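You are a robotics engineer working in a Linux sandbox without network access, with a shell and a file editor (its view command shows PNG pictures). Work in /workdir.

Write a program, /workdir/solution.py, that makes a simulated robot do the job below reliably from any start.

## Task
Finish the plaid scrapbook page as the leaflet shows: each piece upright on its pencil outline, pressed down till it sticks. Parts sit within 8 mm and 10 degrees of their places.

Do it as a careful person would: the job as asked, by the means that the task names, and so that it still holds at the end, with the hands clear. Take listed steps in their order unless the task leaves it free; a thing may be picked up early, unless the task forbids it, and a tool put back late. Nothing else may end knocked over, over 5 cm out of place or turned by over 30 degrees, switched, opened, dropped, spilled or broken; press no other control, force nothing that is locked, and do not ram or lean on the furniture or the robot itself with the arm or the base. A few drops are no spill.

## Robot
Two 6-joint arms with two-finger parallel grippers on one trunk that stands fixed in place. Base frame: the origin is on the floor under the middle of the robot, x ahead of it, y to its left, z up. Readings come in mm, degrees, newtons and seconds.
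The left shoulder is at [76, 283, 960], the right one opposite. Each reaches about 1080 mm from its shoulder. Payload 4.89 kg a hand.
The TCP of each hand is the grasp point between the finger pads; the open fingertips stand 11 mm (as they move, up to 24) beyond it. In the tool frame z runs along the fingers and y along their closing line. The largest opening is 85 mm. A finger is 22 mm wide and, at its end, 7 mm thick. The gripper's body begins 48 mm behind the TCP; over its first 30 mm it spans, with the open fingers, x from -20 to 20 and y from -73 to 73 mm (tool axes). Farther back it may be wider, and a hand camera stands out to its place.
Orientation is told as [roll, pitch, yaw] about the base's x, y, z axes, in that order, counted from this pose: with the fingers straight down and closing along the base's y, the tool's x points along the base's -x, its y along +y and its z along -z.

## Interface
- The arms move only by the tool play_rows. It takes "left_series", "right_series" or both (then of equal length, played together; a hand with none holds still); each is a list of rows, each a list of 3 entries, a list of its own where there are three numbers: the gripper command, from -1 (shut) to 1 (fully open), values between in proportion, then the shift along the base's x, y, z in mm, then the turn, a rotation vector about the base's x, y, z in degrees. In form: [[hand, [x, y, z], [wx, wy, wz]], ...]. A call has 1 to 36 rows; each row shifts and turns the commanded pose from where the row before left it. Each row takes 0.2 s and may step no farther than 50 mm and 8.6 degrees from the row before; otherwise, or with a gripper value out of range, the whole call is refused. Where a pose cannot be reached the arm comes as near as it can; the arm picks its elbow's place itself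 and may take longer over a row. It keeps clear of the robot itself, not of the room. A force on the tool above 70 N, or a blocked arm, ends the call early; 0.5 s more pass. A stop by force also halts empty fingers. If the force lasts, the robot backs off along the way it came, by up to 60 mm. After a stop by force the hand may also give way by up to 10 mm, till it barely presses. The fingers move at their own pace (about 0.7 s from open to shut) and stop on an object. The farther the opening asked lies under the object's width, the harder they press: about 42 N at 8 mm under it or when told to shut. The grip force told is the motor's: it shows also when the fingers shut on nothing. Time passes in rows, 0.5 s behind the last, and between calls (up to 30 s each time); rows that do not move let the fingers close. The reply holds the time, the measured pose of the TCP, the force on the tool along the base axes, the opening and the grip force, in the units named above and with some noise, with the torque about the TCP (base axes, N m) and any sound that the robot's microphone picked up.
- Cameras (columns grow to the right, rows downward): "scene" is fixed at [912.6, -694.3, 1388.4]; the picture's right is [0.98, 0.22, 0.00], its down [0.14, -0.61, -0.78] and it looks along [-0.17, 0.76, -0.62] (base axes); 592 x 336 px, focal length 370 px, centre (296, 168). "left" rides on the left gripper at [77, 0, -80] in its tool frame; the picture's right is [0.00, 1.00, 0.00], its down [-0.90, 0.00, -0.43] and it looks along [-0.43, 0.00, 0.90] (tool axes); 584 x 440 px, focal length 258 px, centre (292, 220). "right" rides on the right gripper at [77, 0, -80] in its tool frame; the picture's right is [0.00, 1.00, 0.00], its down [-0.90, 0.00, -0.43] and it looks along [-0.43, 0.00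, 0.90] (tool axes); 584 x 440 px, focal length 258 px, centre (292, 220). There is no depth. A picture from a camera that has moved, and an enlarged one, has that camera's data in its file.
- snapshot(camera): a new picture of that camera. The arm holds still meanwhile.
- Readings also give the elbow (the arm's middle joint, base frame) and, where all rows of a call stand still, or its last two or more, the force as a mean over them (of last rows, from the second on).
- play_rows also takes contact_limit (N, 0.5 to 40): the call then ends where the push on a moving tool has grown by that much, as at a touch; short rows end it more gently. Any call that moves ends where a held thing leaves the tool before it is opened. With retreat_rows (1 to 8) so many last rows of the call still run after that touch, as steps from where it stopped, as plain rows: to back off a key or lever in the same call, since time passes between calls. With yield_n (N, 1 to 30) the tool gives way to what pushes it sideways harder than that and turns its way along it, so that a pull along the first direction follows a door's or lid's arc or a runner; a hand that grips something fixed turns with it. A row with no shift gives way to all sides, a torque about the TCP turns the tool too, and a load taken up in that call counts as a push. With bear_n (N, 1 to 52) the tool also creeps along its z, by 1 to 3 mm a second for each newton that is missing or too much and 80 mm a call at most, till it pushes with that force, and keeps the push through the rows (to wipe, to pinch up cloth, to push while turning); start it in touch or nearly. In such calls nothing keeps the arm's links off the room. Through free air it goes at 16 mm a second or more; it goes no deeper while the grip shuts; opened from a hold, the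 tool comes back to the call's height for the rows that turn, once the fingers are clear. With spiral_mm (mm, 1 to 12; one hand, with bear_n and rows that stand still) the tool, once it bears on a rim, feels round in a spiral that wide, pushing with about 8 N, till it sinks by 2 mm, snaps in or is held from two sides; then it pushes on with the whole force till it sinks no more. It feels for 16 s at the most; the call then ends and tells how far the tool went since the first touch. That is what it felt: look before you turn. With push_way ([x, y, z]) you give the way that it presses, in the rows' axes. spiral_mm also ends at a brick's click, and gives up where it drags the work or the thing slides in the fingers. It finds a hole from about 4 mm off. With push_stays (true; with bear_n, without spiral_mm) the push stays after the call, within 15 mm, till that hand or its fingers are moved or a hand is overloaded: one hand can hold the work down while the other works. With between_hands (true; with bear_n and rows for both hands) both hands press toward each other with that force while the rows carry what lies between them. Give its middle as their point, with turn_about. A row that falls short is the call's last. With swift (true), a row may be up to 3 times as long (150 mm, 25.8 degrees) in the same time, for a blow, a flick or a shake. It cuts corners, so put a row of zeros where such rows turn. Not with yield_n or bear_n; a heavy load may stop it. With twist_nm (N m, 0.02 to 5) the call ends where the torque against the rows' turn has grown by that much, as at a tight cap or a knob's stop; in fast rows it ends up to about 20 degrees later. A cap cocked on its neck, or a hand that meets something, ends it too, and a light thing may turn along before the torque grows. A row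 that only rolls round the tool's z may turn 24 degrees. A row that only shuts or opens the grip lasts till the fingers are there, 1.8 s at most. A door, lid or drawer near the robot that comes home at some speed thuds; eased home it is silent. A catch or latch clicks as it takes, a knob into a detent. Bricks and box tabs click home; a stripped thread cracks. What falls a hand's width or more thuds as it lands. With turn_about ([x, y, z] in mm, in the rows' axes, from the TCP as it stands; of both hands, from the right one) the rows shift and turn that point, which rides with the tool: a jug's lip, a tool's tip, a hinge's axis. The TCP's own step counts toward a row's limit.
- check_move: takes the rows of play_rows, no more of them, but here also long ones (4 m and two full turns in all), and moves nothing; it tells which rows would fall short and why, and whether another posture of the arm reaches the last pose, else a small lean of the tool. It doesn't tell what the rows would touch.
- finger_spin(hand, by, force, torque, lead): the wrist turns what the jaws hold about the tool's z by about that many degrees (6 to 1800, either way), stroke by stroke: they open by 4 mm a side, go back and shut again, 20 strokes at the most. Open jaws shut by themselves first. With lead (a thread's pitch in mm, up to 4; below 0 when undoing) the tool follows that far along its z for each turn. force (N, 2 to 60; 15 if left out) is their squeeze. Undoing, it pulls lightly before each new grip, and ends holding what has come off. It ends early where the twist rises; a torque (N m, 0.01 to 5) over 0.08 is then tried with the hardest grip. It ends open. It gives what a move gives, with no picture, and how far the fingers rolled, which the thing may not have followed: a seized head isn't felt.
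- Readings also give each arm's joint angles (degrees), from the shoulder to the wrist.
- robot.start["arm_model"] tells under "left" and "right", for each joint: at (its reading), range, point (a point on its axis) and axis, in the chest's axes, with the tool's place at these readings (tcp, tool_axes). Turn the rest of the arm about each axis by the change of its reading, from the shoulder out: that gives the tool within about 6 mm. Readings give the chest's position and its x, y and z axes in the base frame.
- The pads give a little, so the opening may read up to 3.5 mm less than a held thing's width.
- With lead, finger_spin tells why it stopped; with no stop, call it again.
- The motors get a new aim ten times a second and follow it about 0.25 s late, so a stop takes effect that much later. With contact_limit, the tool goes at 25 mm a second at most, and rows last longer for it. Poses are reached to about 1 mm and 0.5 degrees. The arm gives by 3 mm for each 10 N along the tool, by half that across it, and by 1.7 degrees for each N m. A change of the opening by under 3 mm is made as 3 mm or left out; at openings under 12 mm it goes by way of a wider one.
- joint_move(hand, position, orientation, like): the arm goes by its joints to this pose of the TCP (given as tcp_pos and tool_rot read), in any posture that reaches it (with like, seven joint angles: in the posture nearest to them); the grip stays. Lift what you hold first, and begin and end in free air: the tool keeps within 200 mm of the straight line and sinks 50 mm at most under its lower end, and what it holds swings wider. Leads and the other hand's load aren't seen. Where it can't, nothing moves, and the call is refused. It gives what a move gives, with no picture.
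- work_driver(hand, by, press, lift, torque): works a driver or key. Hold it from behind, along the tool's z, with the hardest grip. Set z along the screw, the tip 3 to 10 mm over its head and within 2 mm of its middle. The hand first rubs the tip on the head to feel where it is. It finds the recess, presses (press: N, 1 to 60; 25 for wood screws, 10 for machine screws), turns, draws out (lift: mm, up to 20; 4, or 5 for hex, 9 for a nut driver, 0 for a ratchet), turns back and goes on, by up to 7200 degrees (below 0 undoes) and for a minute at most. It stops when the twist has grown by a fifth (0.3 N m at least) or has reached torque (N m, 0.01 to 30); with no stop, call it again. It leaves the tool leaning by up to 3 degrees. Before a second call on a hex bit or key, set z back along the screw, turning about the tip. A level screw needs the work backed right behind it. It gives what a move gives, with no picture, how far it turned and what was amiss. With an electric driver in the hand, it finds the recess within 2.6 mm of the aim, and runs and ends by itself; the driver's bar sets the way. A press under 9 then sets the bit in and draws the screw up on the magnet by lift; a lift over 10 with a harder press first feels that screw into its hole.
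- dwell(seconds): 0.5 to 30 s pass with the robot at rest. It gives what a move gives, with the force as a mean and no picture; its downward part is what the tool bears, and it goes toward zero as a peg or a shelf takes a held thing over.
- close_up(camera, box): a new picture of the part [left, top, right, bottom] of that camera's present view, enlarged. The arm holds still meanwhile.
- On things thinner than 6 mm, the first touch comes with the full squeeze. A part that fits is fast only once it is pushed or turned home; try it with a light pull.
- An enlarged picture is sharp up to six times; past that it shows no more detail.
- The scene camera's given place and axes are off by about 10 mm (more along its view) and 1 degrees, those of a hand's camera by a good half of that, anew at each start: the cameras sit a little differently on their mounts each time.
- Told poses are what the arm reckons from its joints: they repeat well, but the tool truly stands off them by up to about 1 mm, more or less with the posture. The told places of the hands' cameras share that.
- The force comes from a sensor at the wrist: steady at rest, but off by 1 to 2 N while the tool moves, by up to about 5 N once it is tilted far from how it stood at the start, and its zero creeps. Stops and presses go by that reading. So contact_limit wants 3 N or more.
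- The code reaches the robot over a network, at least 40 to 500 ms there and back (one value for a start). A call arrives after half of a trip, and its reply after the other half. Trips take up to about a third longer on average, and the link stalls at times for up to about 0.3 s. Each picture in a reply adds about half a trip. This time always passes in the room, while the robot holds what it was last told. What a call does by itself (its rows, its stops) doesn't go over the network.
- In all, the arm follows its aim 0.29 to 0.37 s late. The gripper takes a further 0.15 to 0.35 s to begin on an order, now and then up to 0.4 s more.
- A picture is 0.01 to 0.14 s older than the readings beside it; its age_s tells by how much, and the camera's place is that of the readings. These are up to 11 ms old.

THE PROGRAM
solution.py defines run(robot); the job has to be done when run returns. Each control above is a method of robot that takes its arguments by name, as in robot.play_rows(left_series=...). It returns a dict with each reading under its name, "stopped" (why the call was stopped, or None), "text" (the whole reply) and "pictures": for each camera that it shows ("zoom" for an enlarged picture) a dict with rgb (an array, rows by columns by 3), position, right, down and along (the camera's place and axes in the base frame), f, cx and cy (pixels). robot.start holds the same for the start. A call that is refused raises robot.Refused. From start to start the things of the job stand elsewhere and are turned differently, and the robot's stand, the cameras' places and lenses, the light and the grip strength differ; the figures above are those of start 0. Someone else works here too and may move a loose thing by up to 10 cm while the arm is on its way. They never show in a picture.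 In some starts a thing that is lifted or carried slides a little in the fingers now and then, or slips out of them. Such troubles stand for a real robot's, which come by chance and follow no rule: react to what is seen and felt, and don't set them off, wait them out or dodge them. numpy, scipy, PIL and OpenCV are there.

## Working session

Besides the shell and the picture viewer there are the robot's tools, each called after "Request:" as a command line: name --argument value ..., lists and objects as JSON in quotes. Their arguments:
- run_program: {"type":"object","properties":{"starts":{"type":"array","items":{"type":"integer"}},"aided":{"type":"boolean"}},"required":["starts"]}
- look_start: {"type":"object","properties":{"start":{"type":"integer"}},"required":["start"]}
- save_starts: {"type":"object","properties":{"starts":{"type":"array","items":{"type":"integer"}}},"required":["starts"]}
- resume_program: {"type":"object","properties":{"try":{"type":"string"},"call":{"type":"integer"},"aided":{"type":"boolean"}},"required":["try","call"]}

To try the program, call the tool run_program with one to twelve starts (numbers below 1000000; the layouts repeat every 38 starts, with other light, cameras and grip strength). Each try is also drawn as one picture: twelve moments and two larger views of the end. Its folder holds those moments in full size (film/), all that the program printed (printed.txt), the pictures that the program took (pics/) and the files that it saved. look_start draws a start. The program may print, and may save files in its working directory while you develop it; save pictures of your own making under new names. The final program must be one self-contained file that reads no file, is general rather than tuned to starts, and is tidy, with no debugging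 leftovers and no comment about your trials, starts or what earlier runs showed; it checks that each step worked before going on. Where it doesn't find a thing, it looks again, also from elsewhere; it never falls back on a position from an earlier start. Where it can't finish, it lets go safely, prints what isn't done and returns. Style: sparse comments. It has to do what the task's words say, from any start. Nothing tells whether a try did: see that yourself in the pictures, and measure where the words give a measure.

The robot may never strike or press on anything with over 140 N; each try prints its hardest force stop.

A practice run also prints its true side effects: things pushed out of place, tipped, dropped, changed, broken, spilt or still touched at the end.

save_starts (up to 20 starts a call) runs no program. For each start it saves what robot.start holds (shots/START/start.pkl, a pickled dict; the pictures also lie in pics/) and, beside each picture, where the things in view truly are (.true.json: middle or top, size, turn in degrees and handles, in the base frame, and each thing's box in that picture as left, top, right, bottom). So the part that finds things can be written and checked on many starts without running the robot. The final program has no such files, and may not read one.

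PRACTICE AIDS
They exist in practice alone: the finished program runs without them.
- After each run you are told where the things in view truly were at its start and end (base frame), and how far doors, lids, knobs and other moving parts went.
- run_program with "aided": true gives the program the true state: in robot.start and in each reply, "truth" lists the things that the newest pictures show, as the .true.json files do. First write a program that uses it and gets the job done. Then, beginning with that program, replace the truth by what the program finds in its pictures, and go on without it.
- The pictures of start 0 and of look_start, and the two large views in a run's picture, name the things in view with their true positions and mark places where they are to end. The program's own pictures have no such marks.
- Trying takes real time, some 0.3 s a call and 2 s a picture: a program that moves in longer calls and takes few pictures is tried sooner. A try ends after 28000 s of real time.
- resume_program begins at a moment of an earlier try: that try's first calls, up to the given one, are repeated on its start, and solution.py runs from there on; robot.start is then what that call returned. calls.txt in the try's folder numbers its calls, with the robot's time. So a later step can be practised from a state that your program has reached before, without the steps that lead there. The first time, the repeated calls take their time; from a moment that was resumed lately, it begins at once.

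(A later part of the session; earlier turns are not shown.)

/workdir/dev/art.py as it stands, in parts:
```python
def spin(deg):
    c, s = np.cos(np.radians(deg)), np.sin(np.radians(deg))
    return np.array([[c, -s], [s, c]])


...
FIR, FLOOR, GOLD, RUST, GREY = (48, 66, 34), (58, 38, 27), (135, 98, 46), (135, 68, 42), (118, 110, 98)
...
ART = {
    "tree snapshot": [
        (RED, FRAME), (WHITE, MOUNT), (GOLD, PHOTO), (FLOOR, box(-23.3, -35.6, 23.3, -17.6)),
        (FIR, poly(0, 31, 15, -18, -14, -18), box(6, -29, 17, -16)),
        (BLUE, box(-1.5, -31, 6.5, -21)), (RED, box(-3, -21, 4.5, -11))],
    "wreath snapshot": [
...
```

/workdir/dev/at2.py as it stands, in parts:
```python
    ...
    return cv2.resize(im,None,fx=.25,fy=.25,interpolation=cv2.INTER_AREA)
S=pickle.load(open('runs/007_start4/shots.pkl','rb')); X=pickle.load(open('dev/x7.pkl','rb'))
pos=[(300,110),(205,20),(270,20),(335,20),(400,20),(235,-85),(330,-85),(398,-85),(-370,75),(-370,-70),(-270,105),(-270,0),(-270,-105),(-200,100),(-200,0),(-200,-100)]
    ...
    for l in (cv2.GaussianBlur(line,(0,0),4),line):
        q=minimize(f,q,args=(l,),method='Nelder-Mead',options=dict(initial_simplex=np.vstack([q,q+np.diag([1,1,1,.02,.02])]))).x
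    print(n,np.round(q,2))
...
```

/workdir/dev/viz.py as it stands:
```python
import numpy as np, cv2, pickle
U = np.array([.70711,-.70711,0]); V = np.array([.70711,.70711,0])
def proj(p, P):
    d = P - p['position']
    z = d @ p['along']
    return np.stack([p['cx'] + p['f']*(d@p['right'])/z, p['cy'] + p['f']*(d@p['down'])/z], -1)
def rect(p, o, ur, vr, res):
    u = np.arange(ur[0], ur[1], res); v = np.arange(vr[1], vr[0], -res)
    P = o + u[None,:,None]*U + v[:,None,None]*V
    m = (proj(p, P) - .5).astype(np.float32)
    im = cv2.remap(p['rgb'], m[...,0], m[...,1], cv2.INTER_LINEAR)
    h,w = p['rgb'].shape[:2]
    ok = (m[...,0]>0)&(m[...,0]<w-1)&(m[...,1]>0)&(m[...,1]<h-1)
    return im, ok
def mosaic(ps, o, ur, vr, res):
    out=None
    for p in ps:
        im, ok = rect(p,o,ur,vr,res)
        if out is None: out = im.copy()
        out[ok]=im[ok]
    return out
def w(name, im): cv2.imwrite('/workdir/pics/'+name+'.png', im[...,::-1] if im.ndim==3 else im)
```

View /workdir/pics/a.png

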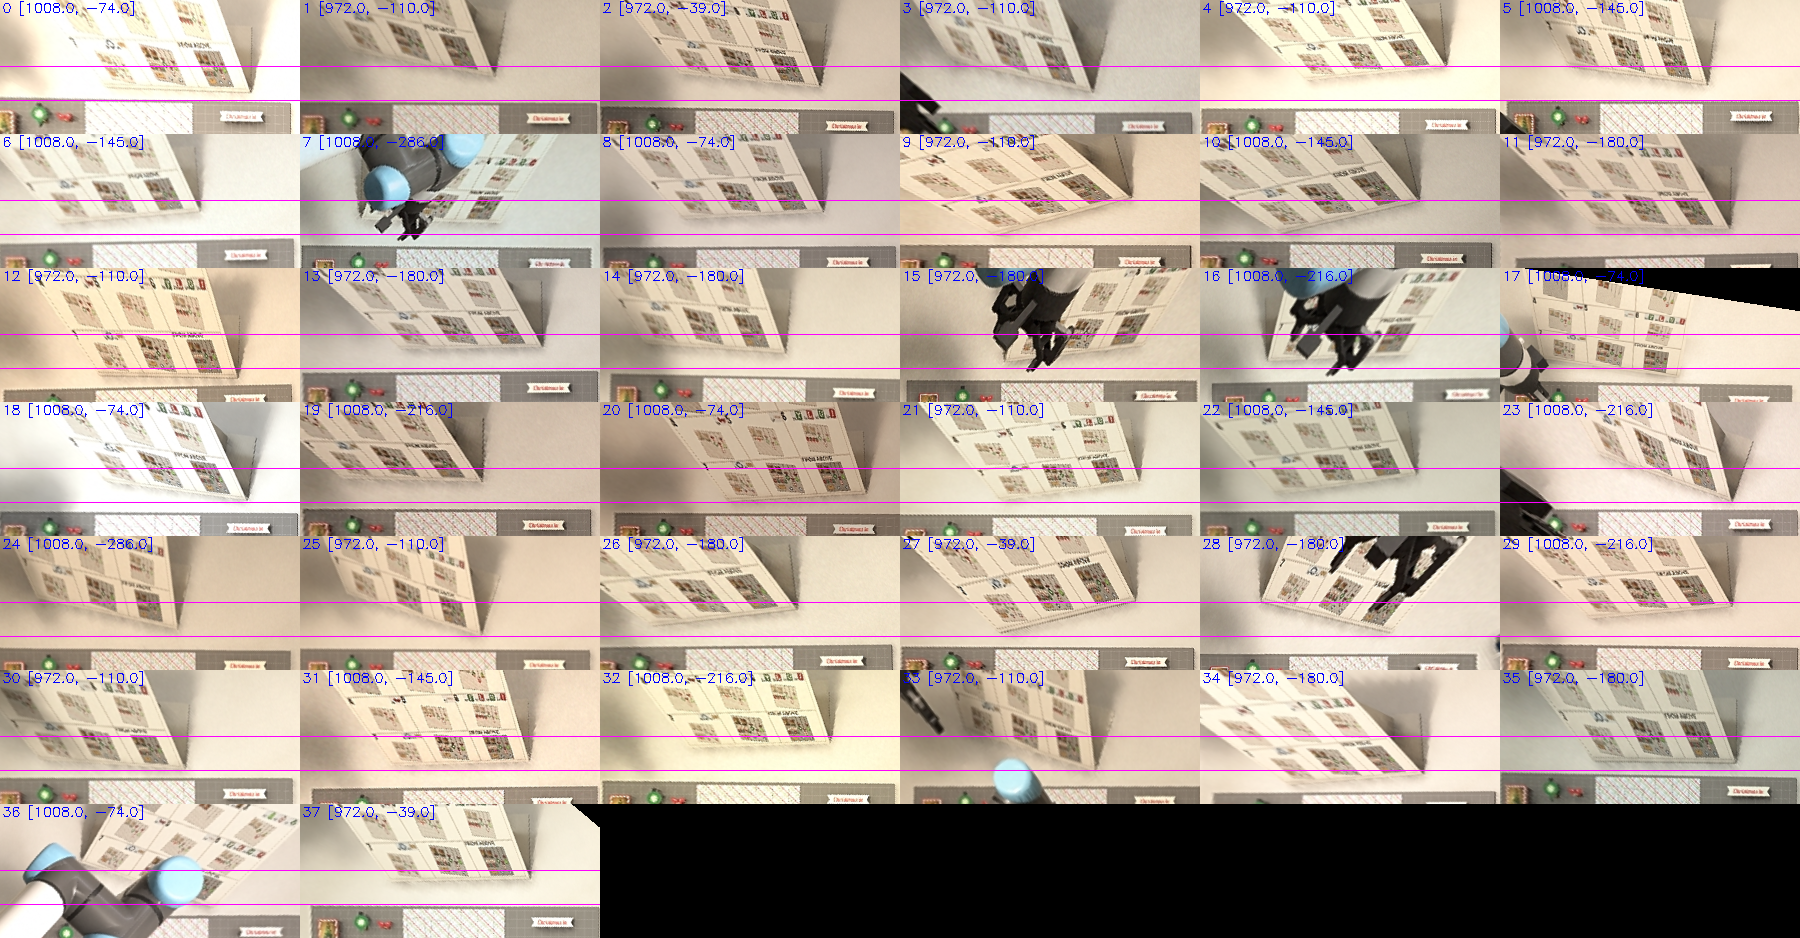

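```bash
mkdir -p /workdir/src; cd /workdir; cat > src/p0_head.py <<'E'
"""Finish the plaid scrapbook page: lay each piece on its pencil outline and press it down.

Lengths are in mm and angles in degrees. A flat pose is [x, y, angle] in the base frame.
Heights count from the top of the page, as the hand in use has felt it.
"""
from collections import Counter, namedtuple
from functools import lru_cache
from itertools import product

import cv2
import numpy as np
from scipy.ndimage import gaussian_filter1d
from scipy.optimize import least_squares, minimize
from scipy.spatial.transform import Rotation

HALF_PAGE = 152.5
THICKNESS = 5
ON_BLOCK = 10.5  # top of a piece that lies on its block
GRIP_DEPTH = 6.5
CARRY = 22
PRESS_FORCE = 25

# The leaflet's steps: each piece's outline as (x, y, angle) from the middle of the page.
STEPS = [
    [("tree snapshot", -113, 88, 5), ("wreath snapshot", -43, 80, -4)],
    [("bell", 120, 4, 0), ("striped ornament", 72, -55, 0), ("bauble", 22, 7.5, 0)],
    [("bow", 22, 59, 0), ("bow", 72, -4, 0), ("bow", 120, 51, 0)],
    [("banner", -77, 8, 0)],
    [("letter Y", -20, -38, 0), ("letter L", -57, -38, 0), ("letter U", -94, -38, 0), ("letter J", -131, -38, 0)],
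    [("disc", 12, -115, 0), ("disc", 118, -115, 0), ("tag", -88, -106, 3)],
]

# Where a piece can be pinched, best first: (x, y, direction of closing, width).
GRIPS = {
    "tree snapshot": [(0, 8, 0, 57), (0, -12, 0, 57)],
    "wreath snapshot": [(0, 10, 0, 57), (0, -12, 0, 57)],
    "bauble": [(0, 3, 0, 42), (0, 0, 90, 66)],
    "striped ornament": [(0, 1, 0, 42), (0, 12, 0, 42), (0, 0, 90, 66)],
    "bell": [(0, -19, 0, 42), (0, 0, 90, 58)],
    "bow": [(0, 3, 0, 38), (0, 0, 90, 21)],
    "banner": [(x, 0, 90, 26) for x in (0, -25, 25, -45, 45)],
    "disc": [(0, 0, a, 34) for a in (0, 90, 45, 135)],
    "tag": [(x, 0, 90, 44) for x in (0, -18, 25)],
    **{"letter " + c: [(0, 0, 90, 38), (0, 0, 0, 29)] for c in "JULY"},
}


E
cp dev/art.py src/p1_art.py
cat > src/p2_see.py <<'E'


class Trouble(Exception):
    """A step did not work."""


def wrap(deg, period=360):
    return (deg + period / 2) % period - period / 2


def placed(pose, points):
    return points @ spin(pose[2]).T + pose[:2]


def compose(pose, inner):
    return np.r_[placed(pose, np.asarray(inner[:2])), pose[2] + inner[2]]


def relative(pose, other):
    return np.r_[(other[:2] - pose[:2]) @ spin(pose[2]), wrap(other[2] - pose[2])]


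def grid(half_x, half_y, res):
    x, y = (np.arange(-(h // res), h // res + 1) * res for h in (half_x, half_y))
    return np.stack(np.meshgrid(x, y), -1)


def outline(kind):
    return ART[kind][0][1]


def rim(polygon):
    return np.vstack([np.linspace(a, b, int(np.linalg.norm(b - a)) + 1, endpoint=False)
                      for a, b in zip(polygon, np.roll(polygon, -1, 0))])


def clearance(points, polygon):
    return -max(cv2.pointPolygonTest(np.float32(polygon), (float(x), float(y)), True) for x, y in points)


def blurred(image, sigma):
    return cv2.GaussianBlur(image, (0, 0), sigma)


def colours(rgb):
    """Two hues and a brightness on a log scale, so that light and colour cast only add to them."""
    mix = np.float32([[1, -1, 0], [.4, .4, -.8], [.25, .3, .15]])
    return np.log(np.float32(rgb) + 15) @ mix.T


def tip_length(gap):
    """How far the fingertips stand beyond the TCP at an opening."""
    return np.sqrt(57.5 ** 2 - (gap / 2 - 5.5) ** 2) - 33


class View:
    """A hand camera's picture, with the camera's place corrected by the error of its mount."""

    def __init__(self, picture, tcp, tool, gap, mount, floor):
        self.picture = picture
        self.centre = np.array([picture["cx"], picture["cy"]]) - .5
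        self.aim(mount, floor)
        self.layers = {"colour": colours(picture["rgb"])}
        self.free = np.float32(self.past_fingers(tcp - [0, 0, floor], tool, gap))

    def aim(self, mount, floor):
        axes = np.array([self.picture[k] for k in ("right", "down", "along")]).T
        self.position = self.picture["position"] + axes @ mount[:3] - [0, 0, floor]
        self.axes = axes @ Rotation.from_rotvec(mount[3:], degrees=True).as_matrix()

    def rays(self, pixels):
        flat = (pixels - self.centre) / self.picture["f"]
        return np.concatenate([flat, np.ones_like(flat[..., :1])], -1) @ self.axes.T

    def past_fingers(self, tcp, tool, gap):
        rows, columns = self.picture["rgb"].shape[:2]
        dx, dy, dz = np.moveaxis(self.rays(np.indices((columns, rows)).T) @ tool, -1, 0)
        x, y, z = (self.position - tcp) @ tool
        inward, tip = np.maximum(-dx, 1e-6), tip_length(gap)
        enters = z + dz * (x - 13) / inward
        leaves = np.minimum((x + 12) / inward, (tip - z) / dz)
        return (enters > tip + 2) | (abs(y + leaves * dy) < gap / 2) & (enters > -25)

    def pixels(self, xy, z):
        seen = (xy - self.position[:2]) @ self.axes[:2] + (z - self.position[2]) * self.axes[2]
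        return self.centre + self.picture["f"] * seen[..., :2] / np.maximum(seen[..., 2:], 1)

    def ground(self, pixels):
        rays = self.rays(pixels)
        return self.position[:2] - rays[..., :2] * self.position[2] / rays[..., 2:]

    def hide(self, polygon, z):
        shape = np.int32(self.pixels(polygon, z))
        cv2.fillPoly(self.free, [shape], 0)
        cv2.polylines(self.free, [shape], True, 0, int(self.scale(8)) + 1)

    def scale(self, mm):
        return mm * self.picture["f"] / self.position[2]

    def layer(self, name):
        """The colours, or as "detail" what is left of them without the soft shadows."""
        if name not in self.layers:
            colour, free, size = self.layers["colour"], self.free[..., None], self.scale(7)
            self.layers[name] = colour - blurred(colour * free, size) / (blurred(self.free, size)[..., None] + 1e-3)
        return self.layers[name]

    def sample(self, xy, z=0, layer="colour", smooth=0):
        where = np.float32(self.pixels(xy, z))
        image = blurred(self.layer(layer), self.scale(smooth)) if smooth else self.layer(layer)
        values = cv2.remap(image, where, None, cv2.INTER_LINEAR)
        return values, cv2.remap(self.free, where, None, cv2.INTER_LINEAR) > .99


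class Pattern:
    """How a flat thing looks: values and their weights on a grid in its own frame."""

    def __init__(self, values, weights, res, layer="colour"):
        self.values, self.weights, self.res, self.layer = values, weights, res, layer
        self.middle = (np.array(values.shape[1::-1]) - 1) / 2
        self.points = grid(*(self.middle + .5) * res, res)

    def turned(self, angle, res):
        corners = self.points[[0, -1], 0] @ spin(angle).T
        where = np.float32(grid(*abs(corners).max(0), res) @ spin(angle) / self.res + self.middle)
        soft = blurred(self.values, .4 * res / self.res)
        return (cv2.remap(soft, where, None, cv2.INTER_LINEAR, borderMode=cv2.BORDER_REPLICATE),
                cv2.remap(self.weights, where, None, cv2.INTER_NEAREST))

    def candidates(self, view, around, reach, angles, z, res, count):
        """The best distinct poses, from a coarse search within reach of a place."""
        points = grid(*np.add(reach, np.hypot(*self.middle) * self.res + res), res)
        image, seen = view.sample(placed(around, points), z, self.layer, .35 * res)
        if not seen.any():
            return []
        image[~seen] = np.median(image[seen], 0)
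        image += np.random.default_rng(0).normal(0, .02, image.shape)
        peaks = []
        for angle in angles:
            values, weights = self.turned(angle, res)
            scores = np.nan_to_num(cv2.matchTemplate(image, values, cv2.TM_CCOEFF_NORMED, mask=weights))
            inner = points[len(values) // 2:, values.shape[1] // 2:]
            for row, column in np.argwhere((scores == cv2.dilate(scores, np.ones((7, 7)))) & (scores > .2)):
                peaks.append((scores[row, column], *inner[row, column], angle))
        found = []
        for _, *pose in sorted(peaks, reverse=True):
            if len(found) < count and all((abs(relative(np.array(pose), f)) > (10, 10, 35)).any() for f in found):
                found.append(np.array(pose))
        return [compose(around, pose) for pose in found]

    def score(self, view, pose, z):
        values, seen = view.sample(placed(pose, self.points), z, self.layer)
        weights = self.weights * seen[..., None]
        total = weights.sum((0, 1))
        if total[0] < min(.7 * self.weights[..., 0].sum(), 4000 / self.res ** 2):
            return 0
        a, b = (x - (x * weights).sum((0, 1)) / (total + 1e-6) for x in (values, self.values))
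        return float((weights * a * b).sum() / np.sqrt((weights * a * a).sum() * (weights * b * b).sum() + 1e-9))

    def fit(self, views, pose, z, free_height=False):
        """Score, pose and height of the best match near a pose."""
        def misfit(q):
            return -np.mean([self.score(view, q, q[3] if free_height else z) for view in views])

        start = np.r_[pose, z][:3 + free_height]
        simplex = np.vstack([start, start + np.diag([1.5, 1.5, 2, 3][:len(start)])])
        best = minimize(misfit, start, method="Nelder-Mead",
                        options={"initial_simplex": simplex, "xatol": .1, "fatol": 1e-3, "maxfev": 300})
        return -best.fun, best.x[:3], best.x[3] if free_height else z


@lru_cache(maxsize=None)
def drawing(kind, on_mat, res):
    """A piece's pattern. The brightness around it is only known on the mat."""
    points = grid(*outline(kind).max(0) + 3 + res, res)
    fine = 5
    canvas = np.full((len(points) * fine, points.shape[1] * fine, 3), GREY, np.uint8)
    for colour, *polygons in ART[kind]:
        for polygon in polygons:
            corners = ((polygon - points[0, 0]) / res * fine + fine // 2) * 16
            cv2.fillPoly(canvas, [np.int32(corners)], colour, shift=4)
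    inside = np.array([[-clearance([p], outline(kind)) for p in row] for row in points])
    canvas[cv2.resize(inside, canvas.shape[1::-1]) < 0] = GREY
    image = cv2.resize(blurred(canvas, .3 * fine), points.shape[1::-1], interpolation=cv2.INTER_AREA)
    weights = np.stack([inside > -3, inside > -3, inside > (-3 if on_mat else res)], -1)
    return Pattern(colours(image), np.float32(weights), res)


def spot_page(view):
    """A bright square with a dark border, at any turn and table height: its pose and height."""
    below = np.r_[view.position[:2], 0]
    points, square = grid(600, 600, 4), grid(232, 232, 4)
    templates = []
    for angle in range(-87, 1, 3):
        bright = np.float32(abs(square @ spin(angle)).max(-1) < HALF_PAGE)
        templates.append((angle, blurred(bright, .6) - blurred(bright, 2)))
    best = (-np.inf,)
    for z in range(-120, 121, 15):
        image, seen = view.sample(placed(below, points), z, "detail", 1.5)
        for angle, template in templates:
            scores = cv2.matchTemplate(np.clip(image[..., 2], -.1, .1) * seen, template, cv2.TM_CCORR)
            _, score, _, (column, row) = cv2.minMaxLoc(scores)
            best = max(best, (score, *points[row + len(square) // 2, column + len(square) // 2], angle, z))
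    return compose(below, best[1:4]), best[4]


def page_edges(view, page, reach):
    """Pixels on the page's edges, with the outward direction of each in the page's frame."""
    across, along = np.arange(-reach - 4, reach + 4, .25), np.linspace(-14, 14, 15)
    pixels, normals = [], []
    for side, middle in product(range(0, 360, 90), np.linspace(-132, 132, 9)):
        edge = compose(page, [0, 0, side])
        values, seen = view.sample(placed(edge, np.stack(np.meshgrid(across + HALF_PAGE, along + middle), -1)))
        profile = np.median(values[..., 2], 0)
        fall = -gaussian_filter1d(profile, 3, order=1)
        i = 16 + np.argmax(fall[16:-16])
        if seen.all() and profile[i - 12] - profile[i + 12] > .12 and fall[i] > max(fall[i - 1], fall[i + 1]):
            shift = (fall[i - 1] - fall[i + 1]) / (fall[i - 1] - 2 * fall[i] + fall[i + 1]) / 8
            pixels.append(view.pixels(placed(edge, np.array([HALF_PAGE + across[i] + shift, middle])), 0))
            normals.append(spin(side)[:, 0])
    return np.reshape(pixels, (-1, 2)), np.reshape(normals, (-1, 2))


def fit_page(views, page, floor, mount, spreads, reaches):
    """Adjust page pose, page height and camera mount to the page's edges in the views.

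    The spreads tell how far the height, the mount's shift and its turn may be off.
    """
    start = np.r_[page, floor, mount, 0]
    prior = np.r_[0, 0, 0, .3 / np.repeat(spreads, (1, 3, 3)), .3]

    def misses(q):
        out = []
        for view, (pixels, normals) in zip(views, edges):
            view.aim(q[4:10], q[3])
            inside = (view.ground(pixels) - q[:2]) @ spin(q[2])
            out.append((inside * normals).sum(1) - HALF_PAGE - q[10] / view.scale(1))
        return np.concatenate(out)

    q = start
    for reach in reaches:
        for view in views:
            view.aim(q[4:10], q[3])
        edges = [page_edges(view, q[:3], reach) for view in views]
        q = least_squares(lambda q: np.r_[misses(q), (q - start) * prior], q, loss="cauchy", f_scale=.6).x
    good = np.vstack([normals for _, normals in edges])[abs(misses(q)) < 1.2]
    if len(good) < 10 * len(views) or abs(good).sum(0).min() < 3:
        raise Trouble("the page's edges are not where they seemed to be")
    return q[:3], q[3], q[4:10]


def page_pattern(views, page, res):
    points = grid(HALF_PAGE + 6, HALF_PAGE + 6, res)
    total, weight = 0, 1e-6
    for view in views:
        values, seen = view.sample(placed(page, points), 0, "detail", .3 * res)
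        total, weight = total + values * seen[..., None], weight + seen[..., None]
    return Pattern(np.float32(total / weight), np.float32(np.repeat(weight > .5, 3, -1)), res, "detail")


def upright_page(views, page):
    """The page's pose, turned so that the leaflet's layout falls on the pencil lines."""
    pencil = np.vstack([placed(np.array(place), rim(outline(kind) * .94)) for step in STEPS for kind, *place in step])
    darkness = []
    for turn in range(0, 360, 90):
        samples = [view.sample(placed(compose(page, [0, 0, turn]), pencil)[None], 0, "detail") for view in views]
        darkness.append(-np.concatenate([values[seen][:, 2] for values, seen in samples]).mean())
    second, best = np.sort(darkness)[-2:]
    if best < max(2 * second, .01):
        raise Trouble("the pencil outlines don't show")
    return compose(page, [0, 0, 90 * np.argmax(darkness)])
E
cat > dev/t1.py <<'E'
import sys,pickle,glob,time; sys.path.insert(0,'dev')
from viz import w,U,V
exec(''.join(open('src/'+f).read() for f in ('p0_head.py','p1_art.py','p2_see.py')))
np.set_printoptions(suppress=True,linewidth=200,precision=2,legacy='1.25')
R0=np.diag([-1.,1,-1])
def mk(p,mount,floor): return View(p,p['pose'][0],Rotation.from_euler('xyz',p['pose'][1],degrees=True).as_matrix()@R0,p['gap'],mount,floor)
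if __name__=='__main__':
  X={}
  for f in sorted(glob.glob('runs/015_*/shots.pkl')):
    S=pickle.load(open(f,'rb')); T=S[0]['truth']
    o=np.array([t for t in T if t['name']=='title banner'][0]['centre'])-300*U-110*V
    t=time.time(); v=mk(S[0],np.zeros(6),750); page,z=spot_page(v); t1=time.time()-t
    print(f,S[0]['f'],'spot',page-[*o[:2],0],z,round(t1,1))
    page,floor,m=fit_page([v],page,750+z,np.zeros(6),(30,.01,.01),(12,5)); print('  edges',page-[*o[:2],0],round(floor,1))
    for cam in ('right','left'):
        vs=[mk(p,np.zeros(6),floor) for p in S if p['tag']=='cal' and p['cam']==cam]
        t=time.time(); pg,fl,m=fit_page(vs,page,floor,np.zeros(6),(30,8,1),(20,6,2.5))
        touch=[p for p in S if p['tag']=='touch' and p['cam']==cam][0]['pose'][0][2]-tip_length(0)
        pg2,fl2,m2=fit_page(vs,pg,touch,m,(.01,8,1),(2.5,))
        print('  ',cam,pg-[*o[:2],0],round(fl,1),m,'touch',round(touch,1),pg2-[*o[:2],0],m2,upright_page(vs,pg2)[2].round(1),round(time.time()-t,1))
        X[f,cam]=(pg2,fl2,m2,o)
  pickle.dump(X,open('dev/x15.pkl','wb'))
E
python3 dev/t1.py
```

```text
runs/015_start100/shots.pkl 257.8 spot [ -2.88  -4.65 -45.  ] 0 0.7
  edges [ -5.39  -2.58 -44.63] 754.8
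   right [ -0.08  -0.5  -44.97] 748.9 [ 2.88  2.96  7.45 -0.02 -0.19  0.28] touch 747.6 [ -0.14  -0.46 -44.98] [ 2.96  2.38  8.61 -0.05 -0.2   0.29] -45.0 0.4
   left [  0.51  -0.35 -44.99] 749.2 [ 0.73 -0.68  6.76  0.26 -0.22 -0.16] touch 747.0 [  0.46  -0.38 -45.02] [ 0.73 -1.28  8.4   0.27 -0.23 -0.13] -45.0 0.4
runs/015_start38/shots.pkl 257.8 spot [ -3.68  -3.75 -45.  ] 0 0.7
  edges [ -2.33  -2.63 -45.6 ] 747.2
   right [ -1.14   1.43 -44.86] 747.5 [ 1.03 -0.35 -2.95 -0.28  0.42 -0.56] touch 747.9 [ -1.13   1.41 -44.86] [ 1.02 -0.15 -3.31 -0.26  0.42 -0.56] -44.9 0.4
   left [ -1.55   0.21 -44.94] 748.3 [-1.62 -3.31  8.05 -0.01 -0.02  0.25] touch 747.5 [ -1.57   0.27 -44.93] [-1.54 -3.71  8.71 -0.04 -0.02  0.24] -44.9 0.4
runs/015_start39/shots.pkl 257.8 spot [ -2.78  -4.55 -45.  ] 0 0.7
  edges [ -1.91  -4.75 -45.18] 751.0
   right [  1.3   -0.07 -45.  ] 748.0 [-4.1  -2.34  1.69 -0.51  0.86  0.13] touch 747.8 [  1.29  -0.06 -45.01] [-4.08 -2.46  1.89 -0.52  0.86  0.13] -45.0 0.4
   left [  0.86  -0.12 -45.04] 747.6 [ 1.31 -0.8   4.18 -0.35  0.23 -0.14] touch 747.2 [  0.83  -0.09 -45.05] [ 1.34 -0.97  4.56 -0.35  0.23 -0.14] -45.0 0.4
runs/015_start40/shots.pkl 257.8 spot [ -3.18  -3.75 -45.  ] -15 0.7
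  edges [ -4.87  -3.94 -44.71] 739.4
   right [ -1.36   0.22 -45.03] 748.1 [ 3.69  6.28 -6.68  0.14 -0.1   0.36] touch 747.9 [ -1.38   0.24 -45.04] [ 3.73  6.15 -6.45  0.13 -0.11  0.37] -45.0 0.4
   left [ -0.51   0.41 -44.93] 748.0 [ 1.85 -3.45 -5.18 -0.87  0.63 -0.42] touch 747.2 [ -0.54   0.45 -44.92] [ 1.93 -3.84 -4.43 -0.9   0.63 -0.43] -44.9 0.4
runs/015_start43/shots.pkl 257.8 spot [-10.58   6.65 -45.  ] 0 0.7
  edges [-12.39   7.31 -45.12] 754.8
   right [ -0.86   0.2  -45.  ] 748.4 [-2.45  0.2   6.27 -0.72 -0.4  -0.29] touch 747.6 [ -0.89   0.24 -45.01] [-2.41 -0.22  7.01 -0.75 -0.41 -0.29] -45.0 0.5
   left [ -0.67   0.06 -45.06] 748.2 [-0.95 -4.7   0.62 -0.26 -0.11 -0.  ] touch 747.8 [ -0.68   0.08 -45.06] [-0.92 -4.87  1.03 -0.26 -0.12 -0.  ] -45.1 0.4
runs/015_start45/shots.pkl 257.8 spot [ -6.98  -0.15 -45.  ] 15 0.7
  edges [ -6.64  -2.55 -44.91] 758.8
   right [ -1.26  -0.67 -45.06] 749.0 [-1.43  3.49  7.36  0.12  0.36  0.27] touch 747.3 [ -1.37  -0.59 -45.08] [-1.22  2.63  8.94  0.07  0.32  0.27] -45.1 0.4
   left [ -1.18  -0.25 -44.95] 749.4 [ 2.58  3.71 -2.19  0.39  0.3  -0.07] touch 747.6 [ -1.18  -0.24 -44.96] [ 2.66  3.14 -0.81  0.38  0.29 -0.06] -45.0 0.4
runs/015_start49/shots.pkl 257.8 spot [ -3.08  -1.55 -45.  ] 0 0.7
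  edges [ -4.03  -1.62 -44.54] 752.0
   right [  0.35  -0.65 -45.01] 748.1 [-3.12 -0.84  2.25 -0.4   0.18  0.59] touch 747.6 [  0.33  -0.62 -45.01] [-3.1  -1.09  2.69 -0.42  0.18  0.59] -45.0 0.4
   left [  0.82  -1.5  -45.16] 749.6 [-0.36 -0.86 -9.59  0.37 -0.1  -0.5 ] touch 747.8 [  0.77  -1.48 -45.18] [-0.31 -1.45 -8.1   0.37 -0.11 -0.49] -45.2 0.4
runs/015_start54/shots.pkl 257.8 spot [ -6.48  -2.35 -45.  ] 0 0.7
  edges [ -5.11  -4.44 -46.09] 746.4
   right [ -0.22  -0.25 -45.07] 747.3 [ 4.24  5.38 -1.71  0.1   0.26 -0.95] touch 746.8 [ -0.24  -0.23 -45.07] [ 4.27  5.13 -1.26  0.09  0.26 -0.95] -45.1 0.4
   left [ -1.14   0.27 -45.  ] 747.4 [-1.79  1.35  2.33 -0.07  0.17  0.7 ] touch 747.5 [ -1.14   0.27 -45.  ] [-1.79  1.38  2.25 -0.07  0.17  0.7 ] -45.0 0.4
```

```bash
cd /workdir; cat > dev/t2.py <<'E'
from t1 import *
X=pickle.load(open('dev/x15.pkl','rb'))
TRUE=list(zip(['banner','letter U','letter Y','letter J','letter L','tag','disc','disc','tree snapshot','wreath snapshot','bauble','striped ornament','bell','bow','bow','bow'],[(300,110),(205,20),(270,20),(335,20),(400,20),(235,-85),(330,-85),(398,-85),(-370,75),(-370,-70),(-270,105),(-270,0),(-270,-105),(-200,100),(-200,0),(-200,-100)]))
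if __name__=='__main__':
  for f in sorted(glob.glob('runs/015_*/shots.pkl'))[int(sys.argv[1]):int(sys.argv[2])]:
    S=pickle.load(open(f,'rb')); print(f)
    for p in [p for p in S if p['tag']=='wide']:
        page,floor,m,o=X[f,p['cam']]; v=mk(p,m,floor); s=-1 if p['cam']=='left' else 1
        t=time.time()
        for kind in ART:
            c=drawing(kind,True,1).candidates(v,compose(page,[s*300,0,0]),(250,220),range(0,60 if kind=='disc' else 360,15 if kind!='banner' else 8),8,2.5,6)
            R=sorted([(*drawing(kind,True,1).fit([v],q,ON_BLOCK)[:2],i) for i,q in enumerate(c)],key=lambda r:-r[0])
            good=[];bad=[]
            for sc,q,i in R:
                r=relative(page,q); ok=any(k==kind and np.hypot(*(r[:2]-uv))<5 and abs(wrap(r[2],60 if kind=='disc' else 360))<10 for k,uv in TRUE)
                (good if ok else bad).append(f"{sc:.2f}#{i}({r[0]:.0f},{r[1]:.0f},{r[2]:.0f})")
            print('  ',p['cam'][0],kind[:8],good[:4],'| bad',bad[:2])
        print('   time',round(time.time()-t,1))
E
python3 dev/t2.py 0 2
```

```text
runs/015_start100/shots.pkl
   r tree sna [] | bad ['0.26#1(518,93,103)', '0.25#4(507,52,80)']
   r wreath s [] | bad ['0.36#1(356,19,90)', '0.36#0(321,20,-90)']
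   r bauble [] | bad ['0.44#1(401,-87,59)', '0.44#0(401,-83,119)']
   r striped  [] | bad ['0.42#0(346,24,-95)', '0.39#4(50,15,135)']
   r bell [] | bad ['0.33#0(326,61,-179)', '0.33#2(323,61,-174)']
   r bow [] | bad ['0.47#1(345,15,76)', '0.46#0(326,17,-76)']
   r banner ['0.71#0(300,110,0)'] | bad ['0.48#1(301,110,-180)', '0.30#5(40,-8,135)']
   r letter J ['0.94#0(335,20,-0)'] | bad ['0.84#1(336,20,180)', '0.53#2(397,20,173)']
   r letter U ['0.89#0(206,20,-0)'] | bad ['0.66#1(206,21,179)', '0.66#4(206,21,179)']
   r letter L ['0.90#0(400,20,-0)'] | bad ['0.57#1(333,20,-180)', '0.46#2(340,20,4)']
   r letter Y ['0.90#0(270,20,-0)'] | bad ['0.51#1(206,20,1)', '0.43#3(276,29,116)']
   r disc ['0.91#0(398,-85,0)', '0.91#2(398,-85,60)', '0.91#3(330,-85,60)', '0.91#1(330,-85,-0)'] | bad ['0.32#4(270,25,-0)', '0.30#5(206,21,31)']
   r tag ['0.72#0(235,-85,-0)'] | bad ['0.38#1(236,-85,-180)', '0.24#5(465,85,162)']
   time 8.5
   l tree sna ['0.82#0(-370,76,0)'] | bad ['0.51#1(-370,75,180)', '0.37#2(-370,96,-180)']
   l wreath s ['0.87#0(-370,-70,-0)'] | bad ['0.53#4(-370,-69,180)', '0.52#1(-357,-57,90)']
   l bauble ['0.90#0(-270,105,-0)'] | bad ['0.79#1(-267,109,121)', '0.78#2(-267,106,62)']
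   l striped  ['0.92#4(-270,0,-0)', '0.92#0(-270,0,0)'] | bad ['0.72#1(-270,1,-180)', '0.59#2(-269,-22,-179)']
   l bell ['0.77#0(-270,-104,0)'] | bad ['0.46#1(-268,-107,-155)', '0.45#2(-275,-115,107)']
   l bow ['0.89#0(-200,-100,-0)', '0.87#2(-200,100,0)', '0.87#1(-200,0,-1)'] | bad ['0.48#5(-199,-96,-163)', '0.45#3(-270,2,179)']
   l banner [] | bad ['0.31#1(-280,2,2)', '0.30#0(-101,46,136)']
   l letter J [] | bad ['0.42#1(-269,10,90)', '0.42#3(-270,10,-89)']
   l letter U [] | bad ['0.34#0(-270,107,155)', '0.34#2(-270,107,-152)']
   l letter L [] | bad ['0.37#0(-182,6,166)', '0.37#1(-182,105,168)']
   l letter Y [] | bad ['0.35#1(-271,109,-102)', '0.34#4(-270,111,-170)']
   l disc [] | bad ['0.50#0(-270,108,1)', '0.50#1(-270,108,51)']
   l tag [] | bad ['0.21#1(-254,27,51)', '0.21#0(-359,-63,-31)']
   time 8.7
runs/015_start38/shots.pkl
   r tree sna [] | bad ['0.30#0(518,91,103)', '0.28#5(565,108,-65)']
   r wreath s [] | bad ['0.37#4(320,18,-89)', '0.37#0(320,18,-89)']
   r bauble [] | bad ['0.47#0(268,24,-29)', '0.47#2(327,-84,-120)']
   r striped  [] | bad ['0.46#0(346,17,-93)', '0.45#3(103,102,133)']
   r bell [] | bad ['0.33#0(327,61,177)', '0.33#1(343,61,-177)']
   r bow [] | bad ['0.51#0(346,20,91)', '0.48#1(325,22,-100)']
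   r banner ['0.65#0(300,109,0)'] | bad ['0.46#1(300,109,-180)', '0.32#3(38,-10,135)']
   r letter J ['0.88#0(335,19,0)'] | bad ['0.80#1(335,20,180)', '0.50#2(396,20,173)']
   r letter U ['0.80#0(205,19,0)'] | bad ['0.61#4(205,21,180)', '0.61#1(205,21,180)']
   r letter L ['0.81#0(399,19,0)'] | bad ['0.57#1(332,20,179)', '0.46#2(339,20,2)']
   r letter Y ['0.79#0(270,19,-1)'] | bad ['0.45#1(205,19,1)', '0.41#3(275,29,115)']
   r disc ['0.85#2(330,-86,60)', '0.85#0(330,-86,-0)', '0.84#1(398,-86,-0)', '0.84#3(398,-86,60)'] | bad ['0.35#4(270,26,-0)', '0.33#5(205,19,30)']
   r tag ['0.77#0(235,-86,-0)'] | bad ['0.42#1(235,-86,180)', '0.23#4(469,89,149)']
   time 7.8
   l tree sna ['0.76#0(-369,75,-0)'] | bad ['0.44#1(-369,75,180)', '0.33#2(-369,100,180)']
   l wreath s ['0.84#0(-370,-70,-0)'] | bad ['0.52#1(-357,-58,89)', '0.52#2(-382,-57,-90)']
   l bauble ['0.90#0(-270,105,-0)'] | bad ['0.79#2(-267,106,63)', '0.79#1(-267,109,122)']
   l striped  ['0.91#5(-270,0,0)', '0.91#4(-270,0,-0)', '0.91#0(-270,0,0)'] | bad ['0.71#1(-270,1,-180)', '0.58#2(-269,-22,-180)']
   l bell ['0.81#0(-270,-104,0)'] | bad ['0.47#3(-267,-108,-150)', '0.47#2(-275,-116,107)']
   l bow ['0.86#0(-200,0,-0)', '0.85#1(-200,-100,-0)', '0.84#2(-200,100,-1)'] | bad ['0.46#5(-198,-96,-164)', '0.45#3(-270,1,180)']
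   l banner [] | bad ['0.31#3(-66,9,133)', '0.31#5(-48,27,133)']
   l letter J [] | bad ['0.41#0(-270,10,90)', '0.41#3(-270,10,-89)']
   l letter U [] | bad ['0.35#2(-269,107,-87)', '0.35#0(-270,107,152)']
   l letter L [] | bad ['0.36#5(-214,10,-126)', '0.36#0(-349,-41,178)']
   l letter Y [] | bad ['0.35#0(-270,110,164)', '0.35#2(-271,108,-90)']
   l disc [] | bad ['0.51#0(-269,107,1)', '0.51#1(-269,107,61)']
   l tag [] | bad ['0.22#1(-255,26,49)', '0.22#0(-359,-63,-32)']
   time 7.6
```

```bash
cd /workdir; cat > dev/t3.py <<'E'
from t2 import *
S=pickle.load(open('runs/007_start4/shots.pkl','rb'))
page,floor,m=fit_page([mk(p,np.zeros(6),747.5) for p in S if p['tag']=='cal' and p['cam']=='right'],np.array([682,24,-45.]),747.5,np.zeros(6),(.01,8,1),(14,5,2.5))
P=[s for s in S if s['tag']=='piece']
ims=[]
for i,kind in ((0,'banner'),(5,'tag')):
    v=mk(P[i],m,floor); v.free[:]=1
    sc,q,z=drawing(kind,True,1).fit([v],compose(page,[*TRUE[i][1],0]),10.5); print(sc)
    px=np.float32(v.pixels(placed(q,grid(64,24 if i else 14,1/14)),z))
    im=cv2.remap(P[i]['rgb'],px,None,cv2.INTER_CUBIC)[::-1].copy(); h,wd=im.shape[:2]
    for x in range(-60,61,5):
        cv2.line(im,(wd//2+x*14,0),(wd//2+x*14,h),(0,160,255),1); cv2.putText(im,str(x),(wd//2+x*14+2,12),0,.45,(0,0,255),1)
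    for y in range(-20,21,5): cv2.line(im,(0,h//2-y*14),(wd,h//2-y*14),(0,160,255),1); cv2.putText(im,str(y),(2,h//2-y*14),0,.45,(0,0,255),1)
    ims.append(im)
w('a',np.vstack(ims))
E
python3 dev/t3.py
```

```text
0.7727572917938232
0.7191774845123291
```

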